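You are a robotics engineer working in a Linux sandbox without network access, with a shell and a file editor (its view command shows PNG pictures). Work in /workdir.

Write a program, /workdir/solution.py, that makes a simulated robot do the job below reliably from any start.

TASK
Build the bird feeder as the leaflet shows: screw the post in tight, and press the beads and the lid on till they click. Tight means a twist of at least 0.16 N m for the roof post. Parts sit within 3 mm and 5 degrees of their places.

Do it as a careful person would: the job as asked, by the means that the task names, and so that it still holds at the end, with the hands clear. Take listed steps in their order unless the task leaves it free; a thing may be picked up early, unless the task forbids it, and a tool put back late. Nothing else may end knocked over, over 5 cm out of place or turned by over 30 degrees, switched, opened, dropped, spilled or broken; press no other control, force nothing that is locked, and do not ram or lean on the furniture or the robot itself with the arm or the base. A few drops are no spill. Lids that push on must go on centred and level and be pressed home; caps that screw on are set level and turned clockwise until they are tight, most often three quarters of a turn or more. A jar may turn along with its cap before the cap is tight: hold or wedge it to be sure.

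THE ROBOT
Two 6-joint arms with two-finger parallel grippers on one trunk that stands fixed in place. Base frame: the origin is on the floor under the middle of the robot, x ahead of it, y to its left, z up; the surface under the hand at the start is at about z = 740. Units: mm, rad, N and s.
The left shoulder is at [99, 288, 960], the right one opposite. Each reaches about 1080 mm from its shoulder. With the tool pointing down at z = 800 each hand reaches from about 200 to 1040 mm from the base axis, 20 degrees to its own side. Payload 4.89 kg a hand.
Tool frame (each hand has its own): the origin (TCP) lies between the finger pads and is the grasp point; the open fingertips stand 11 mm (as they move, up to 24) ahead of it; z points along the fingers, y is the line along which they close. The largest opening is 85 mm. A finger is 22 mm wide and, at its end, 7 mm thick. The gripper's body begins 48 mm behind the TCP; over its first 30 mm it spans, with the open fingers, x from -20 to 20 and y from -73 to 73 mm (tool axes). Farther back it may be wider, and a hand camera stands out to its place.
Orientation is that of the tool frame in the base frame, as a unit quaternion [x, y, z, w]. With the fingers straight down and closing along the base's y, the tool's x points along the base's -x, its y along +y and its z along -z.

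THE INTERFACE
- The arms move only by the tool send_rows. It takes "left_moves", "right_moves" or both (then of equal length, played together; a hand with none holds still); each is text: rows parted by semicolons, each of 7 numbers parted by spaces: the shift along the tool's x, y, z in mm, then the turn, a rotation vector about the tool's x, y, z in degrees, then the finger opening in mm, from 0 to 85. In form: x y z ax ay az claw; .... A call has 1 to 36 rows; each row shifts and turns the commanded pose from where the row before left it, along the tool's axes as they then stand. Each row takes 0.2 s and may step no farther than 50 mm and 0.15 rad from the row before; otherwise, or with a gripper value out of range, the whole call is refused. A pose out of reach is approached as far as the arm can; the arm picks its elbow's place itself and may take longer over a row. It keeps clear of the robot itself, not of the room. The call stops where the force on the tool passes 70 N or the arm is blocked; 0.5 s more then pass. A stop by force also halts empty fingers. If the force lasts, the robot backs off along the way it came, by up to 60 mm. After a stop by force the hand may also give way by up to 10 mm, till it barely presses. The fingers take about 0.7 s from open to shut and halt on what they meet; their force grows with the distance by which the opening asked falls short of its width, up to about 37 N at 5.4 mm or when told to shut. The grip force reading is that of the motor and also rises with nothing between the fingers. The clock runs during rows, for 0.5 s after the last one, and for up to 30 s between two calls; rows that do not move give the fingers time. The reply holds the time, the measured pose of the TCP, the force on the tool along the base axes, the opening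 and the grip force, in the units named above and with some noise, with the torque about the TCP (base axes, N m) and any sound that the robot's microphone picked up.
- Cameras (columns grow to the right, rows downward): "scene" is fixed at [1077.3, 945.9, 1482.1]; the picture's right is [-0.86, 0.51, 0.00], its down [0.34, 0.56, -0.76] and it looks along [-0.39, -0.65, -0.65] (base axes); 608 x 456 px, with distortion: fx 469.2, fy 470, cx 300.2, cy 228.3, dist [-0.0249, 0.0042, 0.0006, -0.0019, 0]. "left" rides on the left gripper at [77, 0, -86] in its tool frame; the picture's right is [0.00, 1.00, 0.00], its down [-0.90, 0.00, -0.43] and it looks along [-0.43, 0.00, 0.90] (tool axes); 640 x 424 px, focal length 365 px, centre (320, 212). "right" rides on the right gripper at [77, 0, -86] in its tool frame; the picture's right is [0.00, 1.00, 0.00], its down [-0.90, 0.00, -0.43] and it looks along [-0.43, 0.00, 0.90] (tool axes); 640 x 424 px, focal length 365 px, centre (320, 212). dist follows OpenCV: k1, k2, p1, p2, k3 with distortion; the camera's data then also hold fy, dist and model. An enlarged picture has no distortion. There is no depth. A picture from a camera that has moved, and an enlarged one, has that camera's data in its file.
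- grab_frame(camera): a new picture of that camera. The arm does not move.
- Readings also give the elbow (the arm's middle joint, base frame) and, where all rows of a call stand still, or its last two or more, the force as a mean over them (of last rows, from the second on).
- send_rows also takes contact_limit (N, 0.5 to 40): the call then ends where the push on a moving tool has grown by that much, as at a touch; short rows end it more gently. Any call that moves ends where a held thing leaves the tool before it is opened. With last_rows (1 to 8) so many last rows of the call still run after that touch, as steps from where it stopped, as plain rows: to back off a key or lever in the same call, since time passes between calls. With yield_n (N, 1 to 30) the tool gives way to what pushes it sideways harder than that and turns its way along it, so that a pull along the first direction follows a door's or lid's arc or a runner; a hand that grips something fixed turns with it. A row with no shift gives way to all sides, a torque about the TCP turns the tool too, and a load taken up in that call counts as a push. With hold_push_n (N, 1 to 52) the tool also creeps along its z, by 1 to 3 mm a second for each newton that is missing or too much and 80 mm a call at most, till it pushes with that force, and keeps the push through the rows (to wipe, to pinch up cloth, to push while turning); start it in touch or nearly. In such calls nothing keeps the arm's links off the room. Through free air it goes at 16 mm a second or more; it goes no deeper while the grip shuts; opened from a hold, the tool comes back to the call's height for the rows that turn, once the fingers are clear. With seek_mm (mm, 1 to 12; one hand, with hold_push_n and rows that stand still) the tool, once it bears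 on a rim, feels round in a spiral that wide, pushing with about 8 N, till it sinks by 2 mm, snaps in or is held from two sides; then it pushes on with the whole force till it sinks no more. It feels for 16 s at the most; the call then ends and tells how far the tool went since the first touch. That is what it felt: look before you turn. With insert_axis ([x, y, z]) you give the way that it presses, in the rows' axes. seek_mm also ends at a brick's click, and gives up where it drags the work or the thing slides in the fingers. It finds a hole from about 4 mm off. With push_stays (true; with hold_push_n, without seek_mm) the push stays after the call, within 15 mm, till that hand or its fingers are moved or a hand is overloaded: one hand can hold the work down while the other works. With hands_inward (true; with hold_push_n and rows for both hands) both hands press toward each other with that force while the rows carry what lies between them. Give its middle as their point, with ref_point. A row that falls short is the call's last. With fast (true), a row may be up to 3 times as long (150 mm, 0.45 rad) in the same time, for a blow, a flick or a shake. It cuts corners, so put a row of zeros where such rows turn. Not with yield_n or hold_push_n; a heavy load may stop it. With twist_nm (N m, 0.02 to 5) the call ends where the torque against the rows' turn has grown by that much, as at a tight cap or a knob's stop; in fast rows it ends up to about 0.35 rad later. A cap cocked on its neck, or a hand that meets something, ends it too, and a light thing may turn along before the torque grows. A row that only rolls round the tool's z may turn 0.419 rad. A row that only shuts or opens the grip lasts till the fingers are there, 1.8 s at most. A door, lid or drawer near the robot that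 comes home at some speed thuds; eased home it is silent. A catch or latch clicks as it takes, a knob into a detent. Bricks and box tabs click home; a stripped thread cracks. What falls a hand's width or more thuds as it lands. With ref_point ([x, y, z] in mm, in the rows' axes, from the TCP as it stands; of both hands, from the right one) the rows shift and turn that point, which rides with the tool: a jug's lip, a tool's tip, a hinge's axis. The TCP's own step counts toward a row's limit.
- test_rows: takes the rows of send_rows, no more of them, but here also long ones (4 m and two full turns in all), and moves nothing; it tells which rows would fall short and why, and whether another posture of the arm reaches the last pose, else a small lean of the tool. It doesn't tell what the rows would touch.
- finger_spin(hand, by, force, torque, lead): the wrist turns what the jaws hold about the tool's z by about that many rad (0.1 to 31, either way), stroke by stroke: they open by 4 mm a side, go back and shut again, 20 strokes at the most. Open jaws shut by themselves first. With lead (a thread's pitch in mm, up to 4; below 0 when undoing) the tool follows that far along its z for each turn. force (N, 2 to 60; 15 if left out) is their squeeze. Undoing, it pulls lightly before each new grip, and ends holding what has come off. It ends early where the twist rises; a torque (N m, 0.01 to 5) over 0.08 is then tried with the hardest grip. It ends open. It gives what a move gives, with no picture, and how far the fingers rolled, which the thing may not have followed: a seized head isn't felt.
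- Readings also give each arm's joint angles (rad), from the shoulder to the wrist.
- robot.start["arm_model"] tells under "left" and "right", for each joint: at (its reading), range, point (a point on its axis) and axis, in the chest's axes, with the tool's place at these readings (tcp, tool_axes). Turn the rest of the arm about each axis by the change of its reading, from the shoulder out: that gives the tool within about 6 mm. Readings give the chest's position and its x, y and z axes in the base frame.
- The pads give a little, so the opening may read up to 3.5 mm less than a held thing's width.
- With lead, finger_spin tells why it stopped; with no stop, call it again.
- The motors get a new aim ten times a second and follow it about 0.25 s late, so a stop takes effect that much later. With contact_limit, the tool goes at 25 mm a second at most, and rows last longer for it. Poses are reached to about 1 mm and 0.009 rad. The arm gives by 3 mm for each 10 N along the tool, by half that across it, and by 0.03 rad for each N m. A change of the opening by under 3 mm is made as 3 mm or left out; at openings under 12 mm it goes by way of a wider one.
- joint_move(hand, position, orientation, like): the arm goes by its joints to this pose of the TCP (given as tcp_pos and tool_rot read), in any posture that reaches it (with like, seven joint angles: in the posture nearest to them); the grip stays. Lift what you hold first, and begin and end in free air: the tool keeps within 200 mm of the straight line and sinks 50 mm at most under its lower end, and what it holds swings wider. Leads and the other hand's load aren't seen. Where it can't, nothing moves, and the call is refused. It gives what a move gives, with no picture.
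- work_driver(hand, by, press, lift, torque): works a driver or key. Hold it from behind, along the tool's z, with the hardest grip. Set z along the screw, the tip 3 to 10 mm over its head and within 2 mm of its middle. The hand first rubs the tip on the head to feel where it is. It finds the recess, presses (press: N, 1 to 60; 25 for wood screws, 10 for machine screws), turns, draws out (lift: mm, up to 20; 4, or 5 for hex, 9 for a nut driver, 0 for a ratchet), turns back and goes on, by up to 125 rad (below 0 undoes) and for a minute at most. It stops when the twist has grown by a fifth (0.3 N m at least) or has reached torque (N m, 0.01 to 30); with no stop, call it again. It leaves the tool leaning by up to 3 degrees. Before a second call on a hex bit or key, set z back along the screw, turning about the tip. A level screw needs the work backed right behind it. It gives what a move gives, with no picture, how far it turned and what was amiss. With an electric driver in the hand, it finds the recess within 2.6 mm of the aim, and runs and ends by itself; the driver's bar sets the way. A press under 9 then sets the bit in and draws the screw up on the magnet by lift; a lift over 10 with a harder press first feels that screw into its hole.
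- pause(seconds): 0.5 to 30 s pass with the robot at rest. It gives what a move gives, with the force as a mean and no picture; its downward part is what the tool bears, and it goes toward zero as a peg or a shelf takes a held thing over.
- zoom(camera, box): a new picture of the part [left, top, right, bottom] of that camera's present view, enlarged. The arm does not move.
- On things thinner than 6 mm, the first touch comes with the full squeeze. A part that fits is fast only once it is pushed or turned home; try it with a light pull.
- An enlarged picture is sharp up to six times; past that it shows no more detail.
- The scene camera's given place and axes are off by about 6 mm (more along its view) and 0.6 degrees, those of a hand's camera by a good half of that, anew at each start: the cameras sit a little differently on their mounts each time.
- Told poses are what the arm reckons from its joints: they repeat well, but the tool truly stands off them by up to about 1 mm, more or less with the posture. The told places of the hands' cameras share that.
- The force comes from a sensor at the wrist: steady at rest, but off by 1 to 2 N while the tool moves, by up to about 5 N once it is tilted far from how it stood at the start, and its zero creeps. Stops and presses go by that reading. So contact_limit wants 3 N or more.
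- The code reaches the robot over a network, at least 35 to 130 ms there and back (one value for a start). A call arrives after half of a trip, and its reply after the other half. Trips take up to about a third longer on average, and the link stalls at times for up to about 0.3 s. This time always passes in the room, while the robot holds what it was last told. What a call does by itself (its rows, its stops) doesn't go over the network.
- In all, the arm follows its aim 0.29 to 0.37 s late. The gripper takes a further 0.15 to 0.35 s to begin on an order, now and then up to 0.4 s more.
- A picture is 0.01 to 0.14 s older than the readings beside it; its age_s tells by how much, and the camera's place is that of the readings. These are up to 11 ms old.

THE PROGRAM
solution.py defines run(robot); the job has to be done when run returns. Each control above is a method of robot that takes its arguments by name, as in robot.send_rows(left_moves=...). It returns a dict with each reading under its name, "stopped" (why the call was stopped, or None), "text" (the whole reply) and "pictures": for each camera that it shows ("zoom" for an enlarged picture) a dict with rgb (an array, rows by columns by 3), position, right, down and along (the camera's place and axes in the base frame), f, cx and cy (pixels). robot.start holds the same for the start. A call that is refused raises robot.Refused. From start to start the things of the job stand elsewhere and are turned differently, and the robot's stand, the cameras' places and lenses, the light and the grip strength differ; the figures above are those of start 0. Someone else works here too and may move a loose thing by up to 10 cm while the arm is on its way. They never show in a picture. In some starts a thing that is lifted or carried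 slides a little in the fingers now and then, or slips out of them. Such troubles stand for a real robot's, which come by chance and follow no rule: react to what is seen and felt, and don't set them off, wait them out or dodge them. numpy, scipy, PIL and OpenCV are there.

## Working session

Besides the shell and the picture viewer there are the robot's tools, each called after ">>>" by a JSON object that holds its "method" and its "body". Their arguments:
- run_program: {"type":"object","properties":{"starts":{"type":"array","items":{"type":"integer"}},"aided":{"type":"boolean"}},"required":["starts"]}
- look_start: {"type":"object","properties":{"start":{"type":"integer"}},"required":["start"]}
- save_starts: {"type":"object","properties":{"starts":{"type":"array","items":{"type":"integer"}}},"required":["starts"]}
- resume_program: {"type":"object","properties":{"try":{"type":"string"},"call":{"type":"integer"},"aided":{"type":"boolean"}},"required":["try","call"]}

Start 0 reads:
time: 0.0
left_tcp_pos: [585.3, 436.4, 1032.2]
left_tool_rot: [0.0, 1.0, 0.0, -0.001]
left_ft_force: [0.0, 0.0, 0.0]
left_torque: [0.0, 0.0, 0.0]
left_opening: 85.3
left_grasp_force: 0.2
left_joint angles: [-0.288, 0.077, 0.0, 1.777, 1.852, 1.571, -0.288]
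left_elbow: [93.0, 423.1, 1384.3]
right_tcp_pos: [552.1, -95.5, 1055.7]
right_tool_rot: [-0.001, 1.0, 0.001, 0.0]
right_ft_force: [0.0, 0.0, 0.0]
right_torque: [0.0, 0.0, 0.0]
right_opening: 85.3
right_grasp_force: 0.1
right_joint angles: [0.353, 0.213, 0.0, 1.557, 1.77, 1.569, 0.353]
right_elbow: [141.9, -382.1, 1375.1]
chest position: [0.1, -0.1, 960.0]
chest axes: [[1.0, 0.0004, 0.0], [-0.0004, 1.0, 0.0], [0.0, 0.0, 1.0]]
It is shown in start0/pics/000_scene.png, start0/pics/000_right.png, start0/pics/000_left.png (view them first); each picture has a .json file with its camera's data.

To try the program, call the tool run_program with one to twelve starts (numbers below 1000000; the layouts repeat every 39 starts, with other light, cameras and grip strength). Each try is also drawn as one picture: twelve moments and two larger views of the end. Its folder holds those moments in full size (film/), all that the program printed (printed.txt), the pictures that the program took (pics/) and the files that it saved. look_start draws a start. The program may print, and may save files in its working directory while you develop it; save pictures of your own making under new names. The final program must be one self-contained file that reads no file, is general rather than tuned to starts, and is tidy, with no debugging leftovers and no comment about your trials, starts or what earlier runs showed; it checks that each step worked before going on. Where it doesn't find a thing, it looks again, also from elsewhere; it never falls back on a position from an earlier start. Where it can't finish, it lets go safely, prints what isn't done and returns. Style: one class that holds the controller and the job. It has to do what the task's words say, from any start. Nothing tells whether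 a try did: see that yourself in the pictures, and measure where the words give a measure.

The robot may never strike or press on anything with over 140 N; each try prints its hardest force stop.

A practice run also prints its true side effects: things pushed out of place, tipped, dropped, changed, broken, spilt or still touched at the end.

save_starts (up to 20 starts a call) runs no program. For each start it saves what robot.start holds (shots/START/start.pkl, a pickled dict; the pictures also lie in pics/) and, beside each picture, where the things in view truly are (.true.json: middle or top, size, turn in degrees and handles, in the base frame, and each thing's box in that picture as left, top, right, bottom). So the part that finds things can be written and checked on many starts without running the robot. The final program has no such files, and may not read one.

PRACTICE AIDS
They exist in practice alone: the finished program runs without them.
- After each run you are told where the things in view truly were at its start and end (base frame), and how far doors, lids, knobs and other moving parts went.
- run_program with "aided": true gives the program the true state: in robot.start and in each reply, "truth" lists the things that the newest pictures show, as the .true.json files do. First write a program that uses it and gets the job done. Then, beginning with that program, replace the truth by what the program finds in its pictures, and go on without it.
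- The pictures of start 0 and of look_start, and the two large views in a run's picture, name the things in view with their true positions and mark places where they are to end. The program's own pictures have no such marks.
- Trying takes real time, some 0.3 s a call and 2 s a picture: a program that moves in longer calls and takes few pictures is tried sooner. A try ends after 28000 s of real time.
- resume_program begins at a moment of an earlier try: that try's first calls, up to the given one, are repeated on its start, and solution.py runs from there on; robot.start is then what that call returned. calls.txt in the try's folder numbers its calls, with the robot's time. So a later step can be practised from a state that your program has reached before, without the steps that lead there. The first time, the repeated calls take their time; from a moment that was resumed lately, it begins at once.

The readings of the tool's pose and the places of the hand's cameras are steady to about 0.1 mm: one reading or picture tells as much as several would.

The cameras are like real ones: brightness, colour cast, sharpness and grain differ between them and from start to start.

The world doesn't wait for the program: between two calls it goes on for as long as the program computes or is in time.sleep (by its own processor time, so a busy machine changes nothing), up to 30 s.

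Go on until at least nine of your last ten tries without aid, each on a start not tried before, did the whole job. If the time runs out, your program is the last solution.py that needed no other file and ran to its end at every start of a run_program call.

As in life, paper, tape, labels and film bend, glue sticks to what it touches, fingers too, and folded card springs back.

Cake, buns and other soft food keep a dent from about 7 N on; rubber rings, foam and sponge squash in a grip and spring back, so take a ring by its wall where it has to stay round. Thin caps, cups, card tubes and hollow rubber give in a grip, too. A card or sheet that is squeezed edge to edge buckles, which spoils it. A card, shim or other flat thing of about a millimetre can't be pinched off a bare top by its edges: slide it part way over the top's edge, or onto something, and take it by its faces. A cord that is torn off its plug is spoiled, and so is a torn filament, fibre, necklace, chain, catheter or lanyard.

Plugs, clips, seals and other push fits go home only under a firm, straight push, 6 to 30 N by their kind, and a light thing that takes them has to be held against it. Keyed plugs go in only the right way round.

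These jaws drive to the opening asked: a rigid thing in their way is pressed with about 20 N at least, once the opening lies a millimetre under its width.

```bash
cd /workdir; ls -laR . | head -50; for f in start0/pics/*.json; do echo $f; cat $f; echo; done; nproc; free -g; python3 -V; pip list 2>/dev/null
```

```text
.:
total 16
drwxr-xr-x  4 agent agent 4096 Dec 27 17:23 .
drwxr-xr-x 22 root  root  4096 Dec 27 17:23 ..
drwxr-xr-x  2 agent agent 4096 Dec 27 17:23 pics
drwxr-xr-x  3 agent agent 4096 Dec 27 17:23 start0

./pics:
total 8
drwxr-xr-x 2 agent agent 4096 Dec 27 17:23 .
drwxr-xr-x 4 agent agent 4096 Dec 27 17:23 ..

./start0:
total 12
drwxr-xr-x 3 agent agent 4096 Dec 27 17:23 .
drwxr-xr-x 4 agent agent 4096 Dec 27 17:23 ..
drwxr-xr-x 2 agent agent 4096 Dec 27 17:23 pics

./start0/pics:
total 1224
drwxr-xr-x 2 agent agent   4096 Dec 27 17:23 .
drwxr-xr-x 3 agent agent   4096 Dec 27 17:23 ..
-rw-r--r-- 1 agent agent    194 Jan  1  1970 000_left.json
-rw-r--r-- 1 agent agent 401250 Jan  1  1970 000_left.png
-rw-r--r-- 1 agent agent    188 Jan  1  1970 000_right.json
-rw-r--r-- 1 agent agent 430195 Jan  1  1970 000_right.png
-rw-r--r-- 1 agent agent    276 Jan  1  1970 000_scene.json
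-rw-r--r-- 1 agent agent 393889 Jan  1  1970 000_scene.png
start0/pics/000_left.json
{"position": [509.3, 436.6, 1118.1], "right": [-0.0005, 1.0, -0.0003], "down": [0.9034, 0.0006, 0.4288], "along": [0.4288, 0.0001, -0.9034], "f": 364.8, "cx": 320.0, "cy": 212.0, "age_s": 0.087}
start0/pics/000_right.json
{"position": [474.7, -96.2, 1141.7], "right": [-0.0008, 1.0, 0.0018], "down": [0.903, -0.0, 0.4295], "along": [0.4295, 0.002, -0.903], "f": 364.8, "cx": 320.0, "cy": 212.0, "age_s": 0.113}
start0/pics/000_scene.json
{"position": [1077.3, 945.9, 1482.1], "right": [-0.8575, 0.5144, 0.0], "down": [0.3356, 0.5594, -0.7579], "along": [-0.3899, -0.6499, -0.6524], "f": 469.2, "cx": 300.2, "cy": 228.3, "fy": 470.0, "dist": [-0.0249, 0.0042, 0.0006, -0.0019, 0], "model": "radial", "age_s": 0.099}
2
               total        used        free      shared  buff/cache   available
Mem:               3           0           3           0           0           3
Swap:              0           0           0
Python 3.13.15
```

View /workdir/start0/pics/000_scene.png

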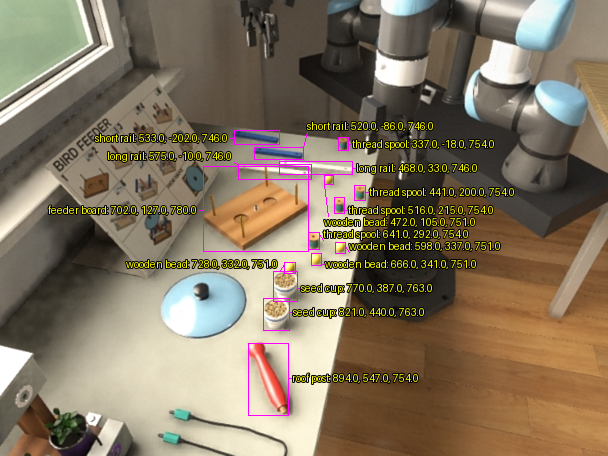

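View /workdir/start0/pics/000_right.png

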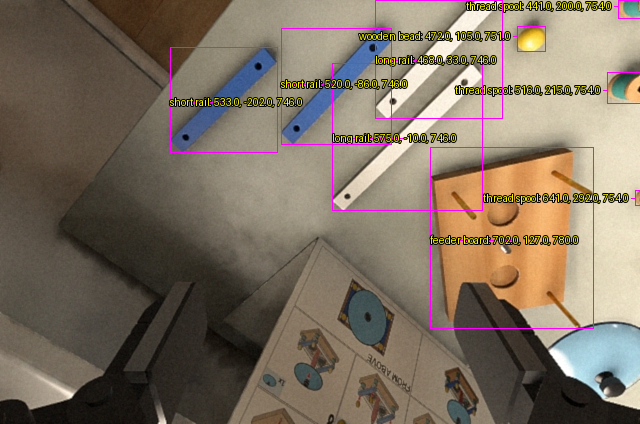

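View /workdir/start0/pics/000_left.png

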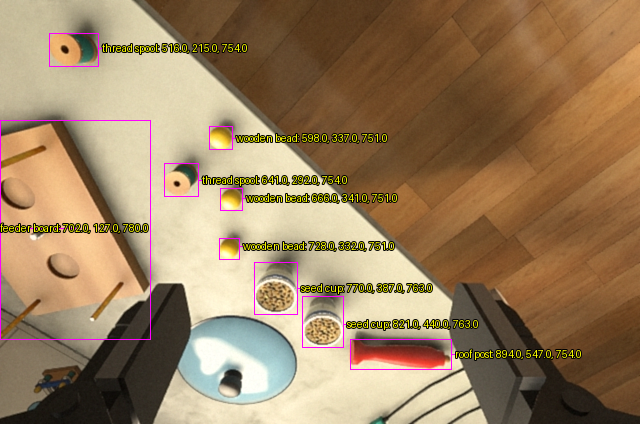

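```bash
cd /workdir; cat > solution.py <<'E'
import pickle
def run(robot):
    s = robot.start
    print({k: (v if k not in ('pictures',) else list(v)) for k, v in s.items()})
    robot.zoom(camera='scene', box=[40, 70, 220, 260])
    robot.zoom(camera='scene', box=[40, 100, 140, 200])
    robot.zoom(camera='scene', box=[110, 70, 210, 170])
    robot.zoom(camera='scene', box=[80, 150, 200, 260])
    robot.zoom(camera='scene', box=[190, 150, 320, 260])
E
python3 -c "import numpy, scipy, cv2, PIL; print(numpy.__version__, scipy.__version__, cv2.__version__, PIL.__version__)"; python3 -c "import matplotlib"; python3 -c "import torch"; python3 -c "import sklearn"; which gcc g++ cc
```

```text
2.3.5 1.16.1 4.12.0 12.3.0Traceback (most recent call last):
  File "<string>", line 1, in <module>
    import matplotlib
ModuleNotFoundError: No module named 'matplotlib'
Traceback (most recent call last):
  File "<string>", line 1, in <module>
    import torch
ModuleNotFoundError: No module named 'torch'
Traceback (most recent call last):
  File "<string>", line 1, in <module>
    import sklearn
ModuleNotFoundError: No module named 'sklearn'
which: no gcc in (/usr/local/sbin:/usr/local/bin:/usr/sbin:/usr/bin:/sbin:/bin)
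which: no g++ in (/usr/local/sbin:/usr/local/bin:/usr/sbin:/usr/bin:/sbin:/bin)
which: no cc in (/usr/local/sbin:/usr/local/bin:/usr/sbin:/usr/bin:/sbin:/bin)
```

>>> {"method": "run_program", "body": {"starts": [0], "aided": true}}

```text
start 0: the program ran to its end; ended at 1 s after 5 calls; force stops 0; side effects: none; picture: runs/001_start0/film.png
truly, at the start (base frame, mm): feeder board middle [702.0, 127.0, 780.0], turned -167.0 degrees; seed cup middle [770.0, 387.0, 763.0], turned -22.0 degrees; seed cup middle [821.0, 440.0, 763.0], turned -36.0 degrees; thread spool middle [641.0, 292.0, 754.0], turned -41.0 degrees; thread spool middle [516.0, 215.0, 754.0], turned 68.0 degrees; thread spool middle [441.0, 200.0, 754.0], turned 45.0 degrees; thread spool middle [337.0, -18.0, 754.0], turned 114.0 degrees; long rail middle [575.0, -10.0, 746.0], turned -42.0 degrees; long rail middle [468.0, 33.0, 746.0], turned 138.0 degrees; short rail middle [520.0, -86.0, 746.0], turned -44.0 degrees; short rail middle [533.0, -202.0, 746.0], turned 131.0 degrees; roof post middle [894.0, 547.0, 754.0], turned 170.0 degrees; wooden bead middle [666.0, 341.0, 751.0], turned -152.0 degrees; wooden bead middle [598.0, 337.0, 751.0], turned 77.0 degrees; wooden bead middle [728.0, 332.0, 751.0], turned 153.0 degrees; wooden bead middle [472.0, 105.0, 751.0], turned 69.0 degrees
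truly, at the end (base frame, mm): feeder board middle [702.0, 127.0, 780.0], turned -167.0 degrees; seed cup middle [770.0, 387.0, 763.0], turned -22.0 degrees; seed cup middle [821.0, 440.0, 763.0], turned -36.0 degrees; thread spool middle [641.0, 292.0, 754.0], turned -41.0 degrees; thread spool middle [516.0, 215.0, 754.0], turned 68.0 degrees; thread spool middle [441.0, 200.0, 754.0], turned 45.0 degrees; thread spool middle [337.0, -18.0, 754.0], turned 114.0 degrees; long rail middle [575.0, -10.0, 746.0], turned -42.0 degrees; long rail middle [468.0, 33.0, 746.0], turned 138.0 degrees; short rail middle [520.0, -86.0, 746.0], turned -44.0 degrees; short rail middle [533.0, -202.0, 746.0], turned 131.0 degrees; roof post middle [894.0, 547.0, 754.0], turned 170.0 degrees; wooden bead middle [666.0, 341.0, 751.0], turned -152.0 degrees; wooden bead middle [598.0, 337.0, 751.0], turned 77.0 degrees; wooden bead middle [728.0, 332.0, 751.0], turned 153.0 degrees; wooden bead middle [472.0, 105.0, 751.0], turned 69.0 degrees
ort rail', 'centre': [520.0, -86.0, 746.0], 'size': [142.0, 18.0, 12.0], 'yaw': -44.0, 'tilt': 0, 'foot_top_z': [740.0, 752.0]}, {'name': 'short rail', 'centre': [533.0, -202.0, 746.0], 'size': [142.0, 18.0, 12.0], 'yaw': 131.0, 'tilt': 0, 'foot_top_z': [740.0, 752.0]}, {'name': 'roof post', 'centre': [894.0, 547.0, 754.0], 'size': [32.0, 32.0, 135.0], 'yaw': 170.0, 'tilt': 91, 'foot_top_z': [732.0, 776.0]}, {'name': 'wooden bead', 'centre': [666.0, 341.0, 751.0], 'size': [22.0, 22.0, 22.0], 'yaw': -152.0, 'tilt': 0, 'foot_top_z': [740.0, 762.0]}, {'name': 'wooden bead', 'centre': [598.0, 337.0, 751.0], 'size': [22.0, 22.0, 22.0], 'yaw': 77.0, 'tilt': 0, 'foot_top_z': [740.0, 762.0]}, {'name': 'wooden bead', 'centre': [728.0, 332.0, 751.0], 'size':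 [22.0, 22.0, 22.0], 'yaw': 153.0, 'tilt': 0, 'foot_top_z': [740.0, 762.0]}, {'name': 'wooden bead', 'centre': [472.0, 105.0, 751.0], 'size': [22.0, 22.0, 22.0], 'yaw': 69.0, 'tilt': 0, 'foot_top_z': [740.0, 762.0]}], 'pictures': ['scene', 'right', 'left'], 'arm_model': {'left': {'at': [-0.28868, 0.07627, 0.0, 1.77709, 1.85232, 1.57062, -0.2885], 'range': [[-2.96706, 2.96706], [-1.65806, 1.95477], [0.0, 0.0], [0.03491, 2.86234], [-1.15192, 4.76475], [-2.96706, 2.96706], [-3.05433, 3.05433]], 'point': [[60.0, 420.0, 0.0], [99.3, 287.7, 0.0], [99.3, 287.7, 0.0], [93.0, 422.5, 423.8], [453.9, 529.6, 314.5], [490.1, 407.9, 314.5], [585.8, 436.3, 214.3]], 'axis': [[0.0, 0.0, -1.0], [-0.2846, 0.9586, 0.0], [0.0, 0.0, 0.0], [-0.2846, 0.9586, 0.0], [0.2846, -0.9586, 0.0], [0.9586, 0.2846, -0.0011], [0.001, 0.0005, 1.0]], 'slides': [False, False, False, False, False, False, False], 'tcp': [585.7, 436.3, 72.3], 'tool_axes': [[-1.0, 0.0, 0.001], [0.0, 1.0, -0.0005], [-0.001, -0.0005, -1.0]]}, 'right': {'at': [0.35256, 0.21258, 0.0, 1.55771, 1.77046, 1.56957, 0.35203], 'range': [[-2.96706, 2.96706], [-1.65806, 1.95477], [0.0, 0.0], [0.03491, 2.86234], [-1.15192, 4.76475], [-2.96706, 2.96706], [-3.05433, 3.05433]], 'point': [[60.0, -420.0, 0.0], [12.4, -290.5, 0.0], [12.4, -290.5, 0.0], [141.7, -382.5, 415.4], [502.3, -249.8, 337.8], [458.5, -130.6, 337.8], [552.3, -96.0, 237.8]], 'axis': [[0.0, 0.0, 1.0], [-0.3453, 0.9385, 0.0], [0.0, 0.0, 0.0], [-0.3453, 0.9385, 0.0], [0.3453, -0.9385, 0.0], [-0.9385, -0.3453, -0.0003], [-0.0001, 0.0012, -1.0]], 'slides': [False, False, False, False, False, False, False], 'tcp': [552.3, -95.8, 95.8], 'tool_axes': [[-1.0, -0.0005, 0.0001], [-0.0005, 1.0, 0.0012], [-0.0001, 0.0012, -1.0]]}}}
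```

>>> {"method": "save_starts", "body": {"starts": [0,1,2,3,4,5,6,7,8,9,10,11,12,13,14,15,16,17,18,19]}}

```text
shots/0: start.pkl, pics/000_scene.true.json, pics/000_right.true.json, pics/000_left.true.json
shots/1: start.pkl, pics/000_scene.true.json, pics/000_right.true.json, pics/000_left.true.json
shots/2: start.pkl, pics/000_scene.true.json, pics/000_right.true.json, pics/000_left.true.json
shots/3: start.pkl, pics/000_scene.true.json, pics/000_right.true.json, pics/000_left.true.json
shots/4: start.pkl, pics/000_scene.true.json, pics/000_right.true.json, pics/000_left.true.json
shots/5: start.pkl, pics/000_scene.true.json, pics/000_right.true.json, pics/000_left.true.json
shots/6: start.pkl, pics/000_scene.true.json, pics/000_right.true.json, pics/000_left.true.json
shots/7: start.pkl, pics/000_scene.true.json, pics/000_right.true.json, pics/000_left.true.json
shots/8: start.pkl, pics/000_scene.true.json, pics/000_right.true.json, pics/000_left.true.json
shots/9: start.pkl, pics/000_scene.true.json, pics/000_right.true.json, pics/000_left.true.json
shots/10: start.pkl, pics/000_scene.true.json, pics/000_right.true.json, pics/000_left.true.json
shots/11: start.pkl, pics/000_scene.true.json, pics/000_right.true.json, pics/000_left.true.json
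shots/12: start.pkl, pics/000_scene.true.json, pics/000_right.true.json, pics/000_left.true.json
shots/13: start.pkl, pics/000_scene.true.json, pics/000_right.true.json, pics/000_left.true.json
shots/14: start.pkl, pics/000_scene.true.json, pics/000_right.true.json, pics/000_left.true.json
shots/15: start.pkl, pics/000_scene.true.json, pics/000_right.true.json, pics/000_left.true.json
shots/16: start.pkl, pics/000_scene.true.json, pics/000_right.true.json, pics/000_left.true.json
shots/17: start.pkl, pics/000_scene.true.json, pics/000_right.true.json, pics/000_left.true.json
shots/18: start.pkl, pics/000_scene.true.json, pics/000_right.true.json, pics/000_left.true.json
shots/19: start.pkl, pics/000_scene.true.json, pics/000_right.true.json, pics/000_left.true.json
```

```bash
cd /workdir; ls -R runs/001_start0; cat runs/001_start0/printed.txt | head -c 5000; echo; cat runs/001_start0/calls.txt; cat shots/0/pics/000_scene.true.json; ls shots/0/pics
```

```text
runs/001_start0:
calls.txt
film
film.png
pics
printed.txt
solution.py

runs/001_start0/film:
00_0s.png
01_0s.png
02_0s.png
03_0s.png
04_0s.png
05_0s.png
06_1s.png
07_1s.png
08_1s.png
09_1s.png
10_1s.png
11_1s.png

runs/001_start0/pics:
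000_left.json
000_left.png
000_right.json
000_right.png
000_scene.json
000_scene.png
001_zoom.json
001_zoom.png
002_zoom.json
002_zoom.png
003_zoom.json
003_zoom.png
004_zoom.json
004_zoom.png
005_zoom.json
005_zoom.png
{'stopped': None, 'text': 'time: 0.0\nleft_tcp_pos: [585.3, 436.4, 1032.2]\nleft_tool_rot: [0.0, 1.0, 0.0, -0.001]\nleft_ft_force: [0.0, 0.0, 0.0]\nleft_torque: [0.0, 0.0, 0.0]\nleft_opening: 85.3\nleft_grasp_force: 0.2\nleft_joint angles: [-0.288, 0.077, 0.0, 1.777, 1.852, 1.571, -0.288]\nleft_elbow: [93.0, 423.1, 1384.3]\nright_tcp_pos: [552.1, -95.5, 1055.7]\nright_tool_rot: [-0.001, 1.0, 0.001, 0.0]\nright_ft_force: [0.0, 0.0, 0.0]\nright_torque: [0.0, 0.0, 0.0]\nright_opening: 85.3\nright_grasp_force: 0.1\nright_joint angles: [0.353, 0.213, 0.0, 1.557, 1.77, 1.569, 0.353]\nright_elbow: [141.9, -382.1, 1375.1]\nchest position: [0.1, -0.1, 960.0]\nchest axes: [[1.0, 0.0004, 0.0], [-0.0004, 1.0, 0.0], [0.0, 0.0, 1.0]]', 'time': 0.0, 'left_tcp_pos': [585.3, 436.4, 1032.2], 'left_tool_rot': [0.0, 1.0, 0.0, -0.001], 'left_ft_force': [0.0, 0.0, 0.0], 'left_torque': [0.0, 0.0, 0.0], 'left_opening': 85.3, 'left_grasp_force': 0.2, 'left_joint angles': [-0.288, 0.077, 0.0, 1.777, 1.852, 1.571, -0.288], 'left_elbow': [93.0, 423.1, 1384.3], 'right_tcp_pos': [552.1, -95.5, 1055.7], 'right_tool_rot': [-0.001, 1.0, 0.001, 0.0], 'right_ft_force': [0.0, 0.0, 0.0], 'right_torque': [0.0, 0.0, 0.0], 'right_opening': 85.3, 'right_grasp_force': 0.1, 'right_joint angles': [0.353, 0.213, 0.0, 1.557, 1.77, 1.569, 0.353], 'right_elbow': [141.9, -382.1, 1375.1], 'chest position': [0.1, -0.1, 960.0], 'chest axes': [[1.0, 0.0004, 0.0], [-0.0004, 1.0, 0.0], [0.0, 0.0, 1.0]], 'truth': [{'name': 'feeder board', 'centre': [702.0, 127.0, 780.0], 'size': [210.0, 150.0, 80.0], 'yaw': -167.0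, 'tilt': 0, 'foot_top_z': [740.0, 820.0]}, {'name': 'seed cup', 'centre': [770.0, 387.0, 763.0], 'size': [48.0, 48.0, 46.0], 'yaw': -22.0, 'tilt': 0, 'foot_top_z': [740.0, 786.0]}, {'name': 'seed cup', 'centre': [821.0, 440.0, 763.0], 'size': [48.0, 48.0, 46.0], 'yaw': -36.0, 'tilt': 0, 'foot_top_z': [740.0, 786.0]}, {'name': 'thread spool', 'centre': [641.0, 292.0, 754.0], 'size': [26.0, 26.0, 28.0], 'yaw': -41.0, 'tilt': 0, 'foot_top_z': [740.0, 768.0]}, {'name': 'thread spool', 'centre': [516.0, 215.0, 754.0], 'size': [26.0, 26.0, 28.0], 'yaw': 68.0, 'tilt': 0, 'foot_top_z': [740.0, 768.0]}, {'name': 'thread spool', 'centre': [441.0, 200.0, 754.0], 'size': [26.0, 26.0, 28.0], 'yaw': 45.0, 'tilt': 0, 'foot_top_z': [740.0, 768.0]}, {'name': 'thread spool', 'centre': [337.0, -18.0, 754.0], 'size': [26.0, 26.0, 28.0], 'yaw': 114.0, 'tilt': 0, 'foot_top_z': [740.0, 768.0]}, {'name': 'long rail', 'centre': [575.0, -10.0, 746.0], 'size': [202.0, 18.0, 12.0], 'yaw': -42.0, 'tilt': 0, 'foot_top_z': [740.0, 752.0]}, {'name': 'long rail', 'centre': [468.0, 33.0, 746.0], 'size': [202.0, 18.0, 12.0], 'yaw': 138.0, 'tilt': 0, 'foot_top_z': [740.0, 752.0]}, {'name': 'short rail', 'centre': [520.0, -86.0, 746.0], 'size': [142.0, 18.0, 12.0], 'yaw': -44.0, 'tilt': 0, 'foot_top_z': [740.0, 752.0]}, {'name': 'short rail', 'centre': [533.0, -202.0, 746.0], 'size': [142.0, 18.0, 12.0], 'yaw': 131.0, 'tilt': 0, 'foot_top_z': [740.0, 752.0]}, {'name': 'roof post', 'centre': [894.0, 547.0, 754.0], 'size': [32.0, 32.0, 135.0], 'yaw': 170.0, 'tilt': 91, 'foot_top_z': [732.0, 776.0]}, {'name': 'wooden bead', 'centre': [666.0, 341.0, 751.0], 'size': [22.0, 22.0, 22.0], 'yaw': -152.0, 'tilt': 0, 'foot_top_z': [740.0, 762.0]}, {'name': 'wooden bead', 'centre': [598.0, 337.0, 751.0], 'size': [22.0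, 22.0, 22.0], 'yaw': 77.0, 'tilt': 0, 'foot_top_z': [740.0, 762.0]}, {'name': 'wooden bead', 'centre': [728.0, 332.0, 751.0], 'size': [22.0, 22.0, 22.0], 'yaw': 153.0, 'tilt': 0, 'foot_top_z': [740.0, 762.0]}, {'name': 'wooden bead', 'centre': [472.0, 105.0, 751.0], 'size': [22.0, 22.0, 22.0], 'yaw': 69.0, 'tilt': 0, 'foot_top_z': [740.0, 762.0]}], 'pictures': ['scene', 'right', 'left'], 'arm_model': {'left': {'at': [-0.28868, 0.07627, 0.0, 1.77709, 1.85232, 1.57062, -0.2885], 'range': [[-2.96706, 2.96706], [-1.65806, 1.95477], [0.0, 0.0], [0.03491, 2.86234], [-1.15192, 4.76475], [-2.96706, 2.96706], [-3.05433, 3.05433]], 'point': [[60.0, 420.0, 0.0], [99.3, 287.7, 0.0], [99.3, 287.7, 0.0], [93.0, 422.5, 423.8], [453.9, 529.6, 314.5], [490.1, 407.9, 314.5], [585.8, 436.3, 214.3]], 'axis': [[0.0, 0.0, -1.0], [-0.2846, 0.9586, 0.0], [0.0, 0.0, 0.0], [-0.2846, 0.9586, 0.0], [0.2846, -0.9586, 0.0], [0.9586, 0.2846, -0.0011], [0.001, 0.0005, 1.0]], 'slides': [False, False, False, False, False, False, False], 'tcp': [585.7, 436.3, 72.3], 'tool_axes': [[-1.0, 0.0, 0.001], [0.0, 1.0, -0.0005], [-0.001, -0.0005, -1.0]]}, 'right': {'at': [0.35256, 0.21258, 0.0, 1.55771, 1.77046, 1.56957, 0.35203], 'range': [[-2.96706, 2.96706], [-1.65806, 1.95477], [0.0, 0.0], [0.03491, 2.86234], [-1.15192, 4.76475], [-2.96706, 2.96706], [-3.05433, 3.05433]], 'point': [[60.0, -420.0, 0.0], [12.4, -290.5, 0.0], [12.4, -290.5, 0.0], [141.7, -382.5, 415.4], [502.3, -249.8, 337.8], [458.5, -130.6, 337.8], [552.3, -96.0, 237.8]], 'axis': [[0.0, 0.0, 1.0], [-0.3453, 0.9385, 0.0], [0.0, 0.0, 0.0], [-0.3453, 0.9385, 0.0]
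1 0.1 s zoom
2 0.2 s zoom
3 0.3 s zoom
4 0.4 s zoom
5 0.5 s zoom
{"time_s": 0.0, "things": [{"name": "feeder board", "centre": [702.0, 127.0, 780.0], "size": [210.0, 150.0, 80.0], "yaw": -167.0, "tilt": 0, "foot_top_z": [740.0, 820.0], "box": [203, 166, 308, 251]}, {"name": "seed cup", "centre": [770.0, 387.0, 763.0], "size": [48.0, 48.0, 46.0], "yaw": -22.0, "tilt": 0, "foot_top_z": [740.0, 786.0], "box": [273, 271, 297, 301]}, {"name": "seed cup", "centre": [821.0, 440.0, 763.0], "size": [48.0, 48.0, 46.0], "yaw": -36.0, "tilt": 0, "foot_top_z": [740.0, 786.0], "box": [263, 298, 289, 330]}, {"name": "thread spool", "centre": [641.0, 292.0, 754.0], "size": [26.0, 26.0, 28.0], "yaw": -41.0, "tilt": 0, "foot_top_z": [740.0, 768.0], "box": [308, 232, 319, 249]}, {"name": "thread spool", "centre": [516.0, 215.0, 754.0], "size": [26.0, 26.0, 28.0], "yaw": 68.0, "tilt": 0, "foot_top_z": [740.0, 768.0], "box": [334, 197, 344, 213]}, {"name": "thread spool", "centre": [441.0, 200.0, 754.0], "size": [26.0, 26.0, 28.0], "yaw": 45.0, "tilt": 0, "foot_top_z": [740.0, 768.0], "box": [354, 185, 365, 200]}, {"name": "thread spool", "centre": [337.0, -18.0, 754.0], "size": [26.0, 26.0, 28.0], "yaw": 114.0, "tilt": 0, "foot_top_z": [740.0, 768.0], "box": [338, 137, 348, 150]}, {"name": "long rail", "centre": [575.0, -10.0, 746.0], "size": [202.0, 18.0, 12.0], "yaw": -42.0, "tilt": 0, "foot_top_z": [740.0, 752.0], "box": [238, 164, 311, 179]}, {"name": "long rail", "centre": [468.0, 33.0, 746.0], "size": [202.0, 18.0, 12.0], "yaw": 138.0, "tilt": 0, "foot_top_z": [740.0, 752.0], "box": [279, 161, 352, 174]}, {"name": "short rail", "centre": [520.0, -86.0, 746.0], "size": [142.0, 18.0, 12.0], "yaw": -44.0, "tilt": 0, "foot_top_z": [740.0, 752.0], "box": [254, 147, 303, 159]}, {"name": "short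 rail", "centre": [533.0, -202.0, 746.0], "size": [142.0, 18.0, 12.0], "yaw": 131.0, "tilt": 0, "foot_top_z": [740.0, 752.0], "box": [234, 130, 279, 144]}, {"name": "roof post", "centre": [894.0, 547.0, 754.0], "size": [32.0, 32.0, 135.0], "yaw": 170.0, "tilt": 91, "foot_top_z": [732.0, 776.0], "box": [248, 343, 288, 415]}, {"name": "wooden bead", "centre": [666.0, 341.0, 751.0], "size": [22.0, 22.0, 22.0], "yaw": -152.0, "tilt": 0, "foot_top_z": [740.0, 762.0], "box": [311, 253, 321, 265]}, {"name": "wooden bead", "centre": [598.0, 337.0, 751.0], "size": [22.0, 22.0, 22.0], "yaw": 77.0, "tilt": 0, "foot_top_z": [740.0, 762.0], "box": [335, 242, 345, 253]}, {"name": "wooden bead", "centre": [728.0, 332.0, 751.0], "size": [22.0, 22.0, 22.0], "yaw": 153.0, "tilt": 0, "foot_top_z": [740.0, 762.0], "box": [284, 262, 295, 273]}, {"name": "wooden bead", "centre": [472.0, 105.0, 751.0], "size": [22.0, 22.0, 22.0], "yaw": 69.0, "tilt": 0, "foot_top_z": [740.0, 762.0], "box": [324, 175, 333, 184]}]}000_left.json
000_left.png
000_left.true.json
000_right.json
000_right.png
000_right.true.json
000_scene.json
000_scene.png
000_scene.true.json
```

View /workdir/runs/001_start0/pics/001_zoom.png

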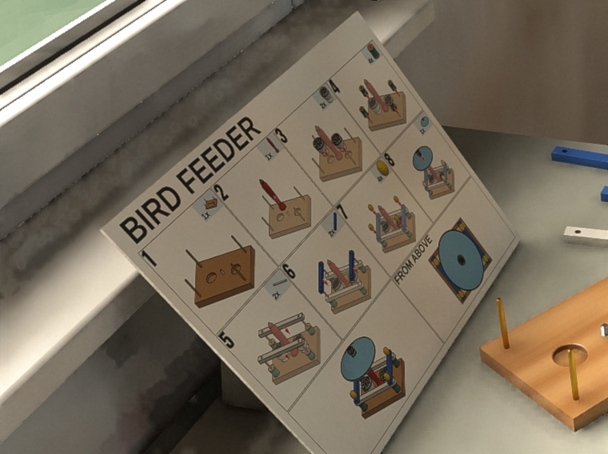

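View /workdir/runs/001_start0/pics/005_zoom.png

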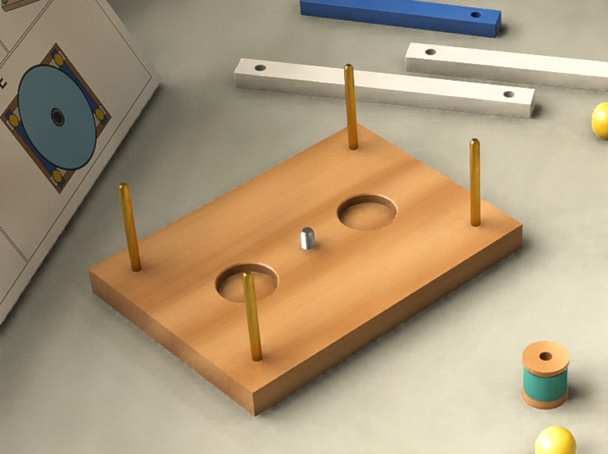

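```bash
cd /workdir; cat > mont.py <<'E'
import sys
from PIL import Image
def mont(files, out, cols, scale=1.0):
    ims=[Image.open(f).convert('RGB') for f in files]
    w=max(i.width for i in ims); h=max(i.height for i in ims)
    w=int(w*scale);h=int(h*scale)
    rows=(len(ims)+cols-1)//cols
    M=Image.new('RGB',(w*cols,h*rows))
    for k,i in enumerate(ims):
        M.paste(i.resize((int(i.width*scale),int(i.height*scale)),Image.LANCZOS),((k%cols)*w,(k//cols)*h))
    M.save(out)
if __name__=='__main__':
    mont(sys.argv[4:],sys.argv[1],int(sys.argv[2]),float(sys.argv[3]))
E
mkdir -p tmp; python3 mont.py tmp/m1.png 3 1 shots/{1,2,3,4,5,6,7,8,9}/pics/000_scene.png
```

```text
(no output)
```

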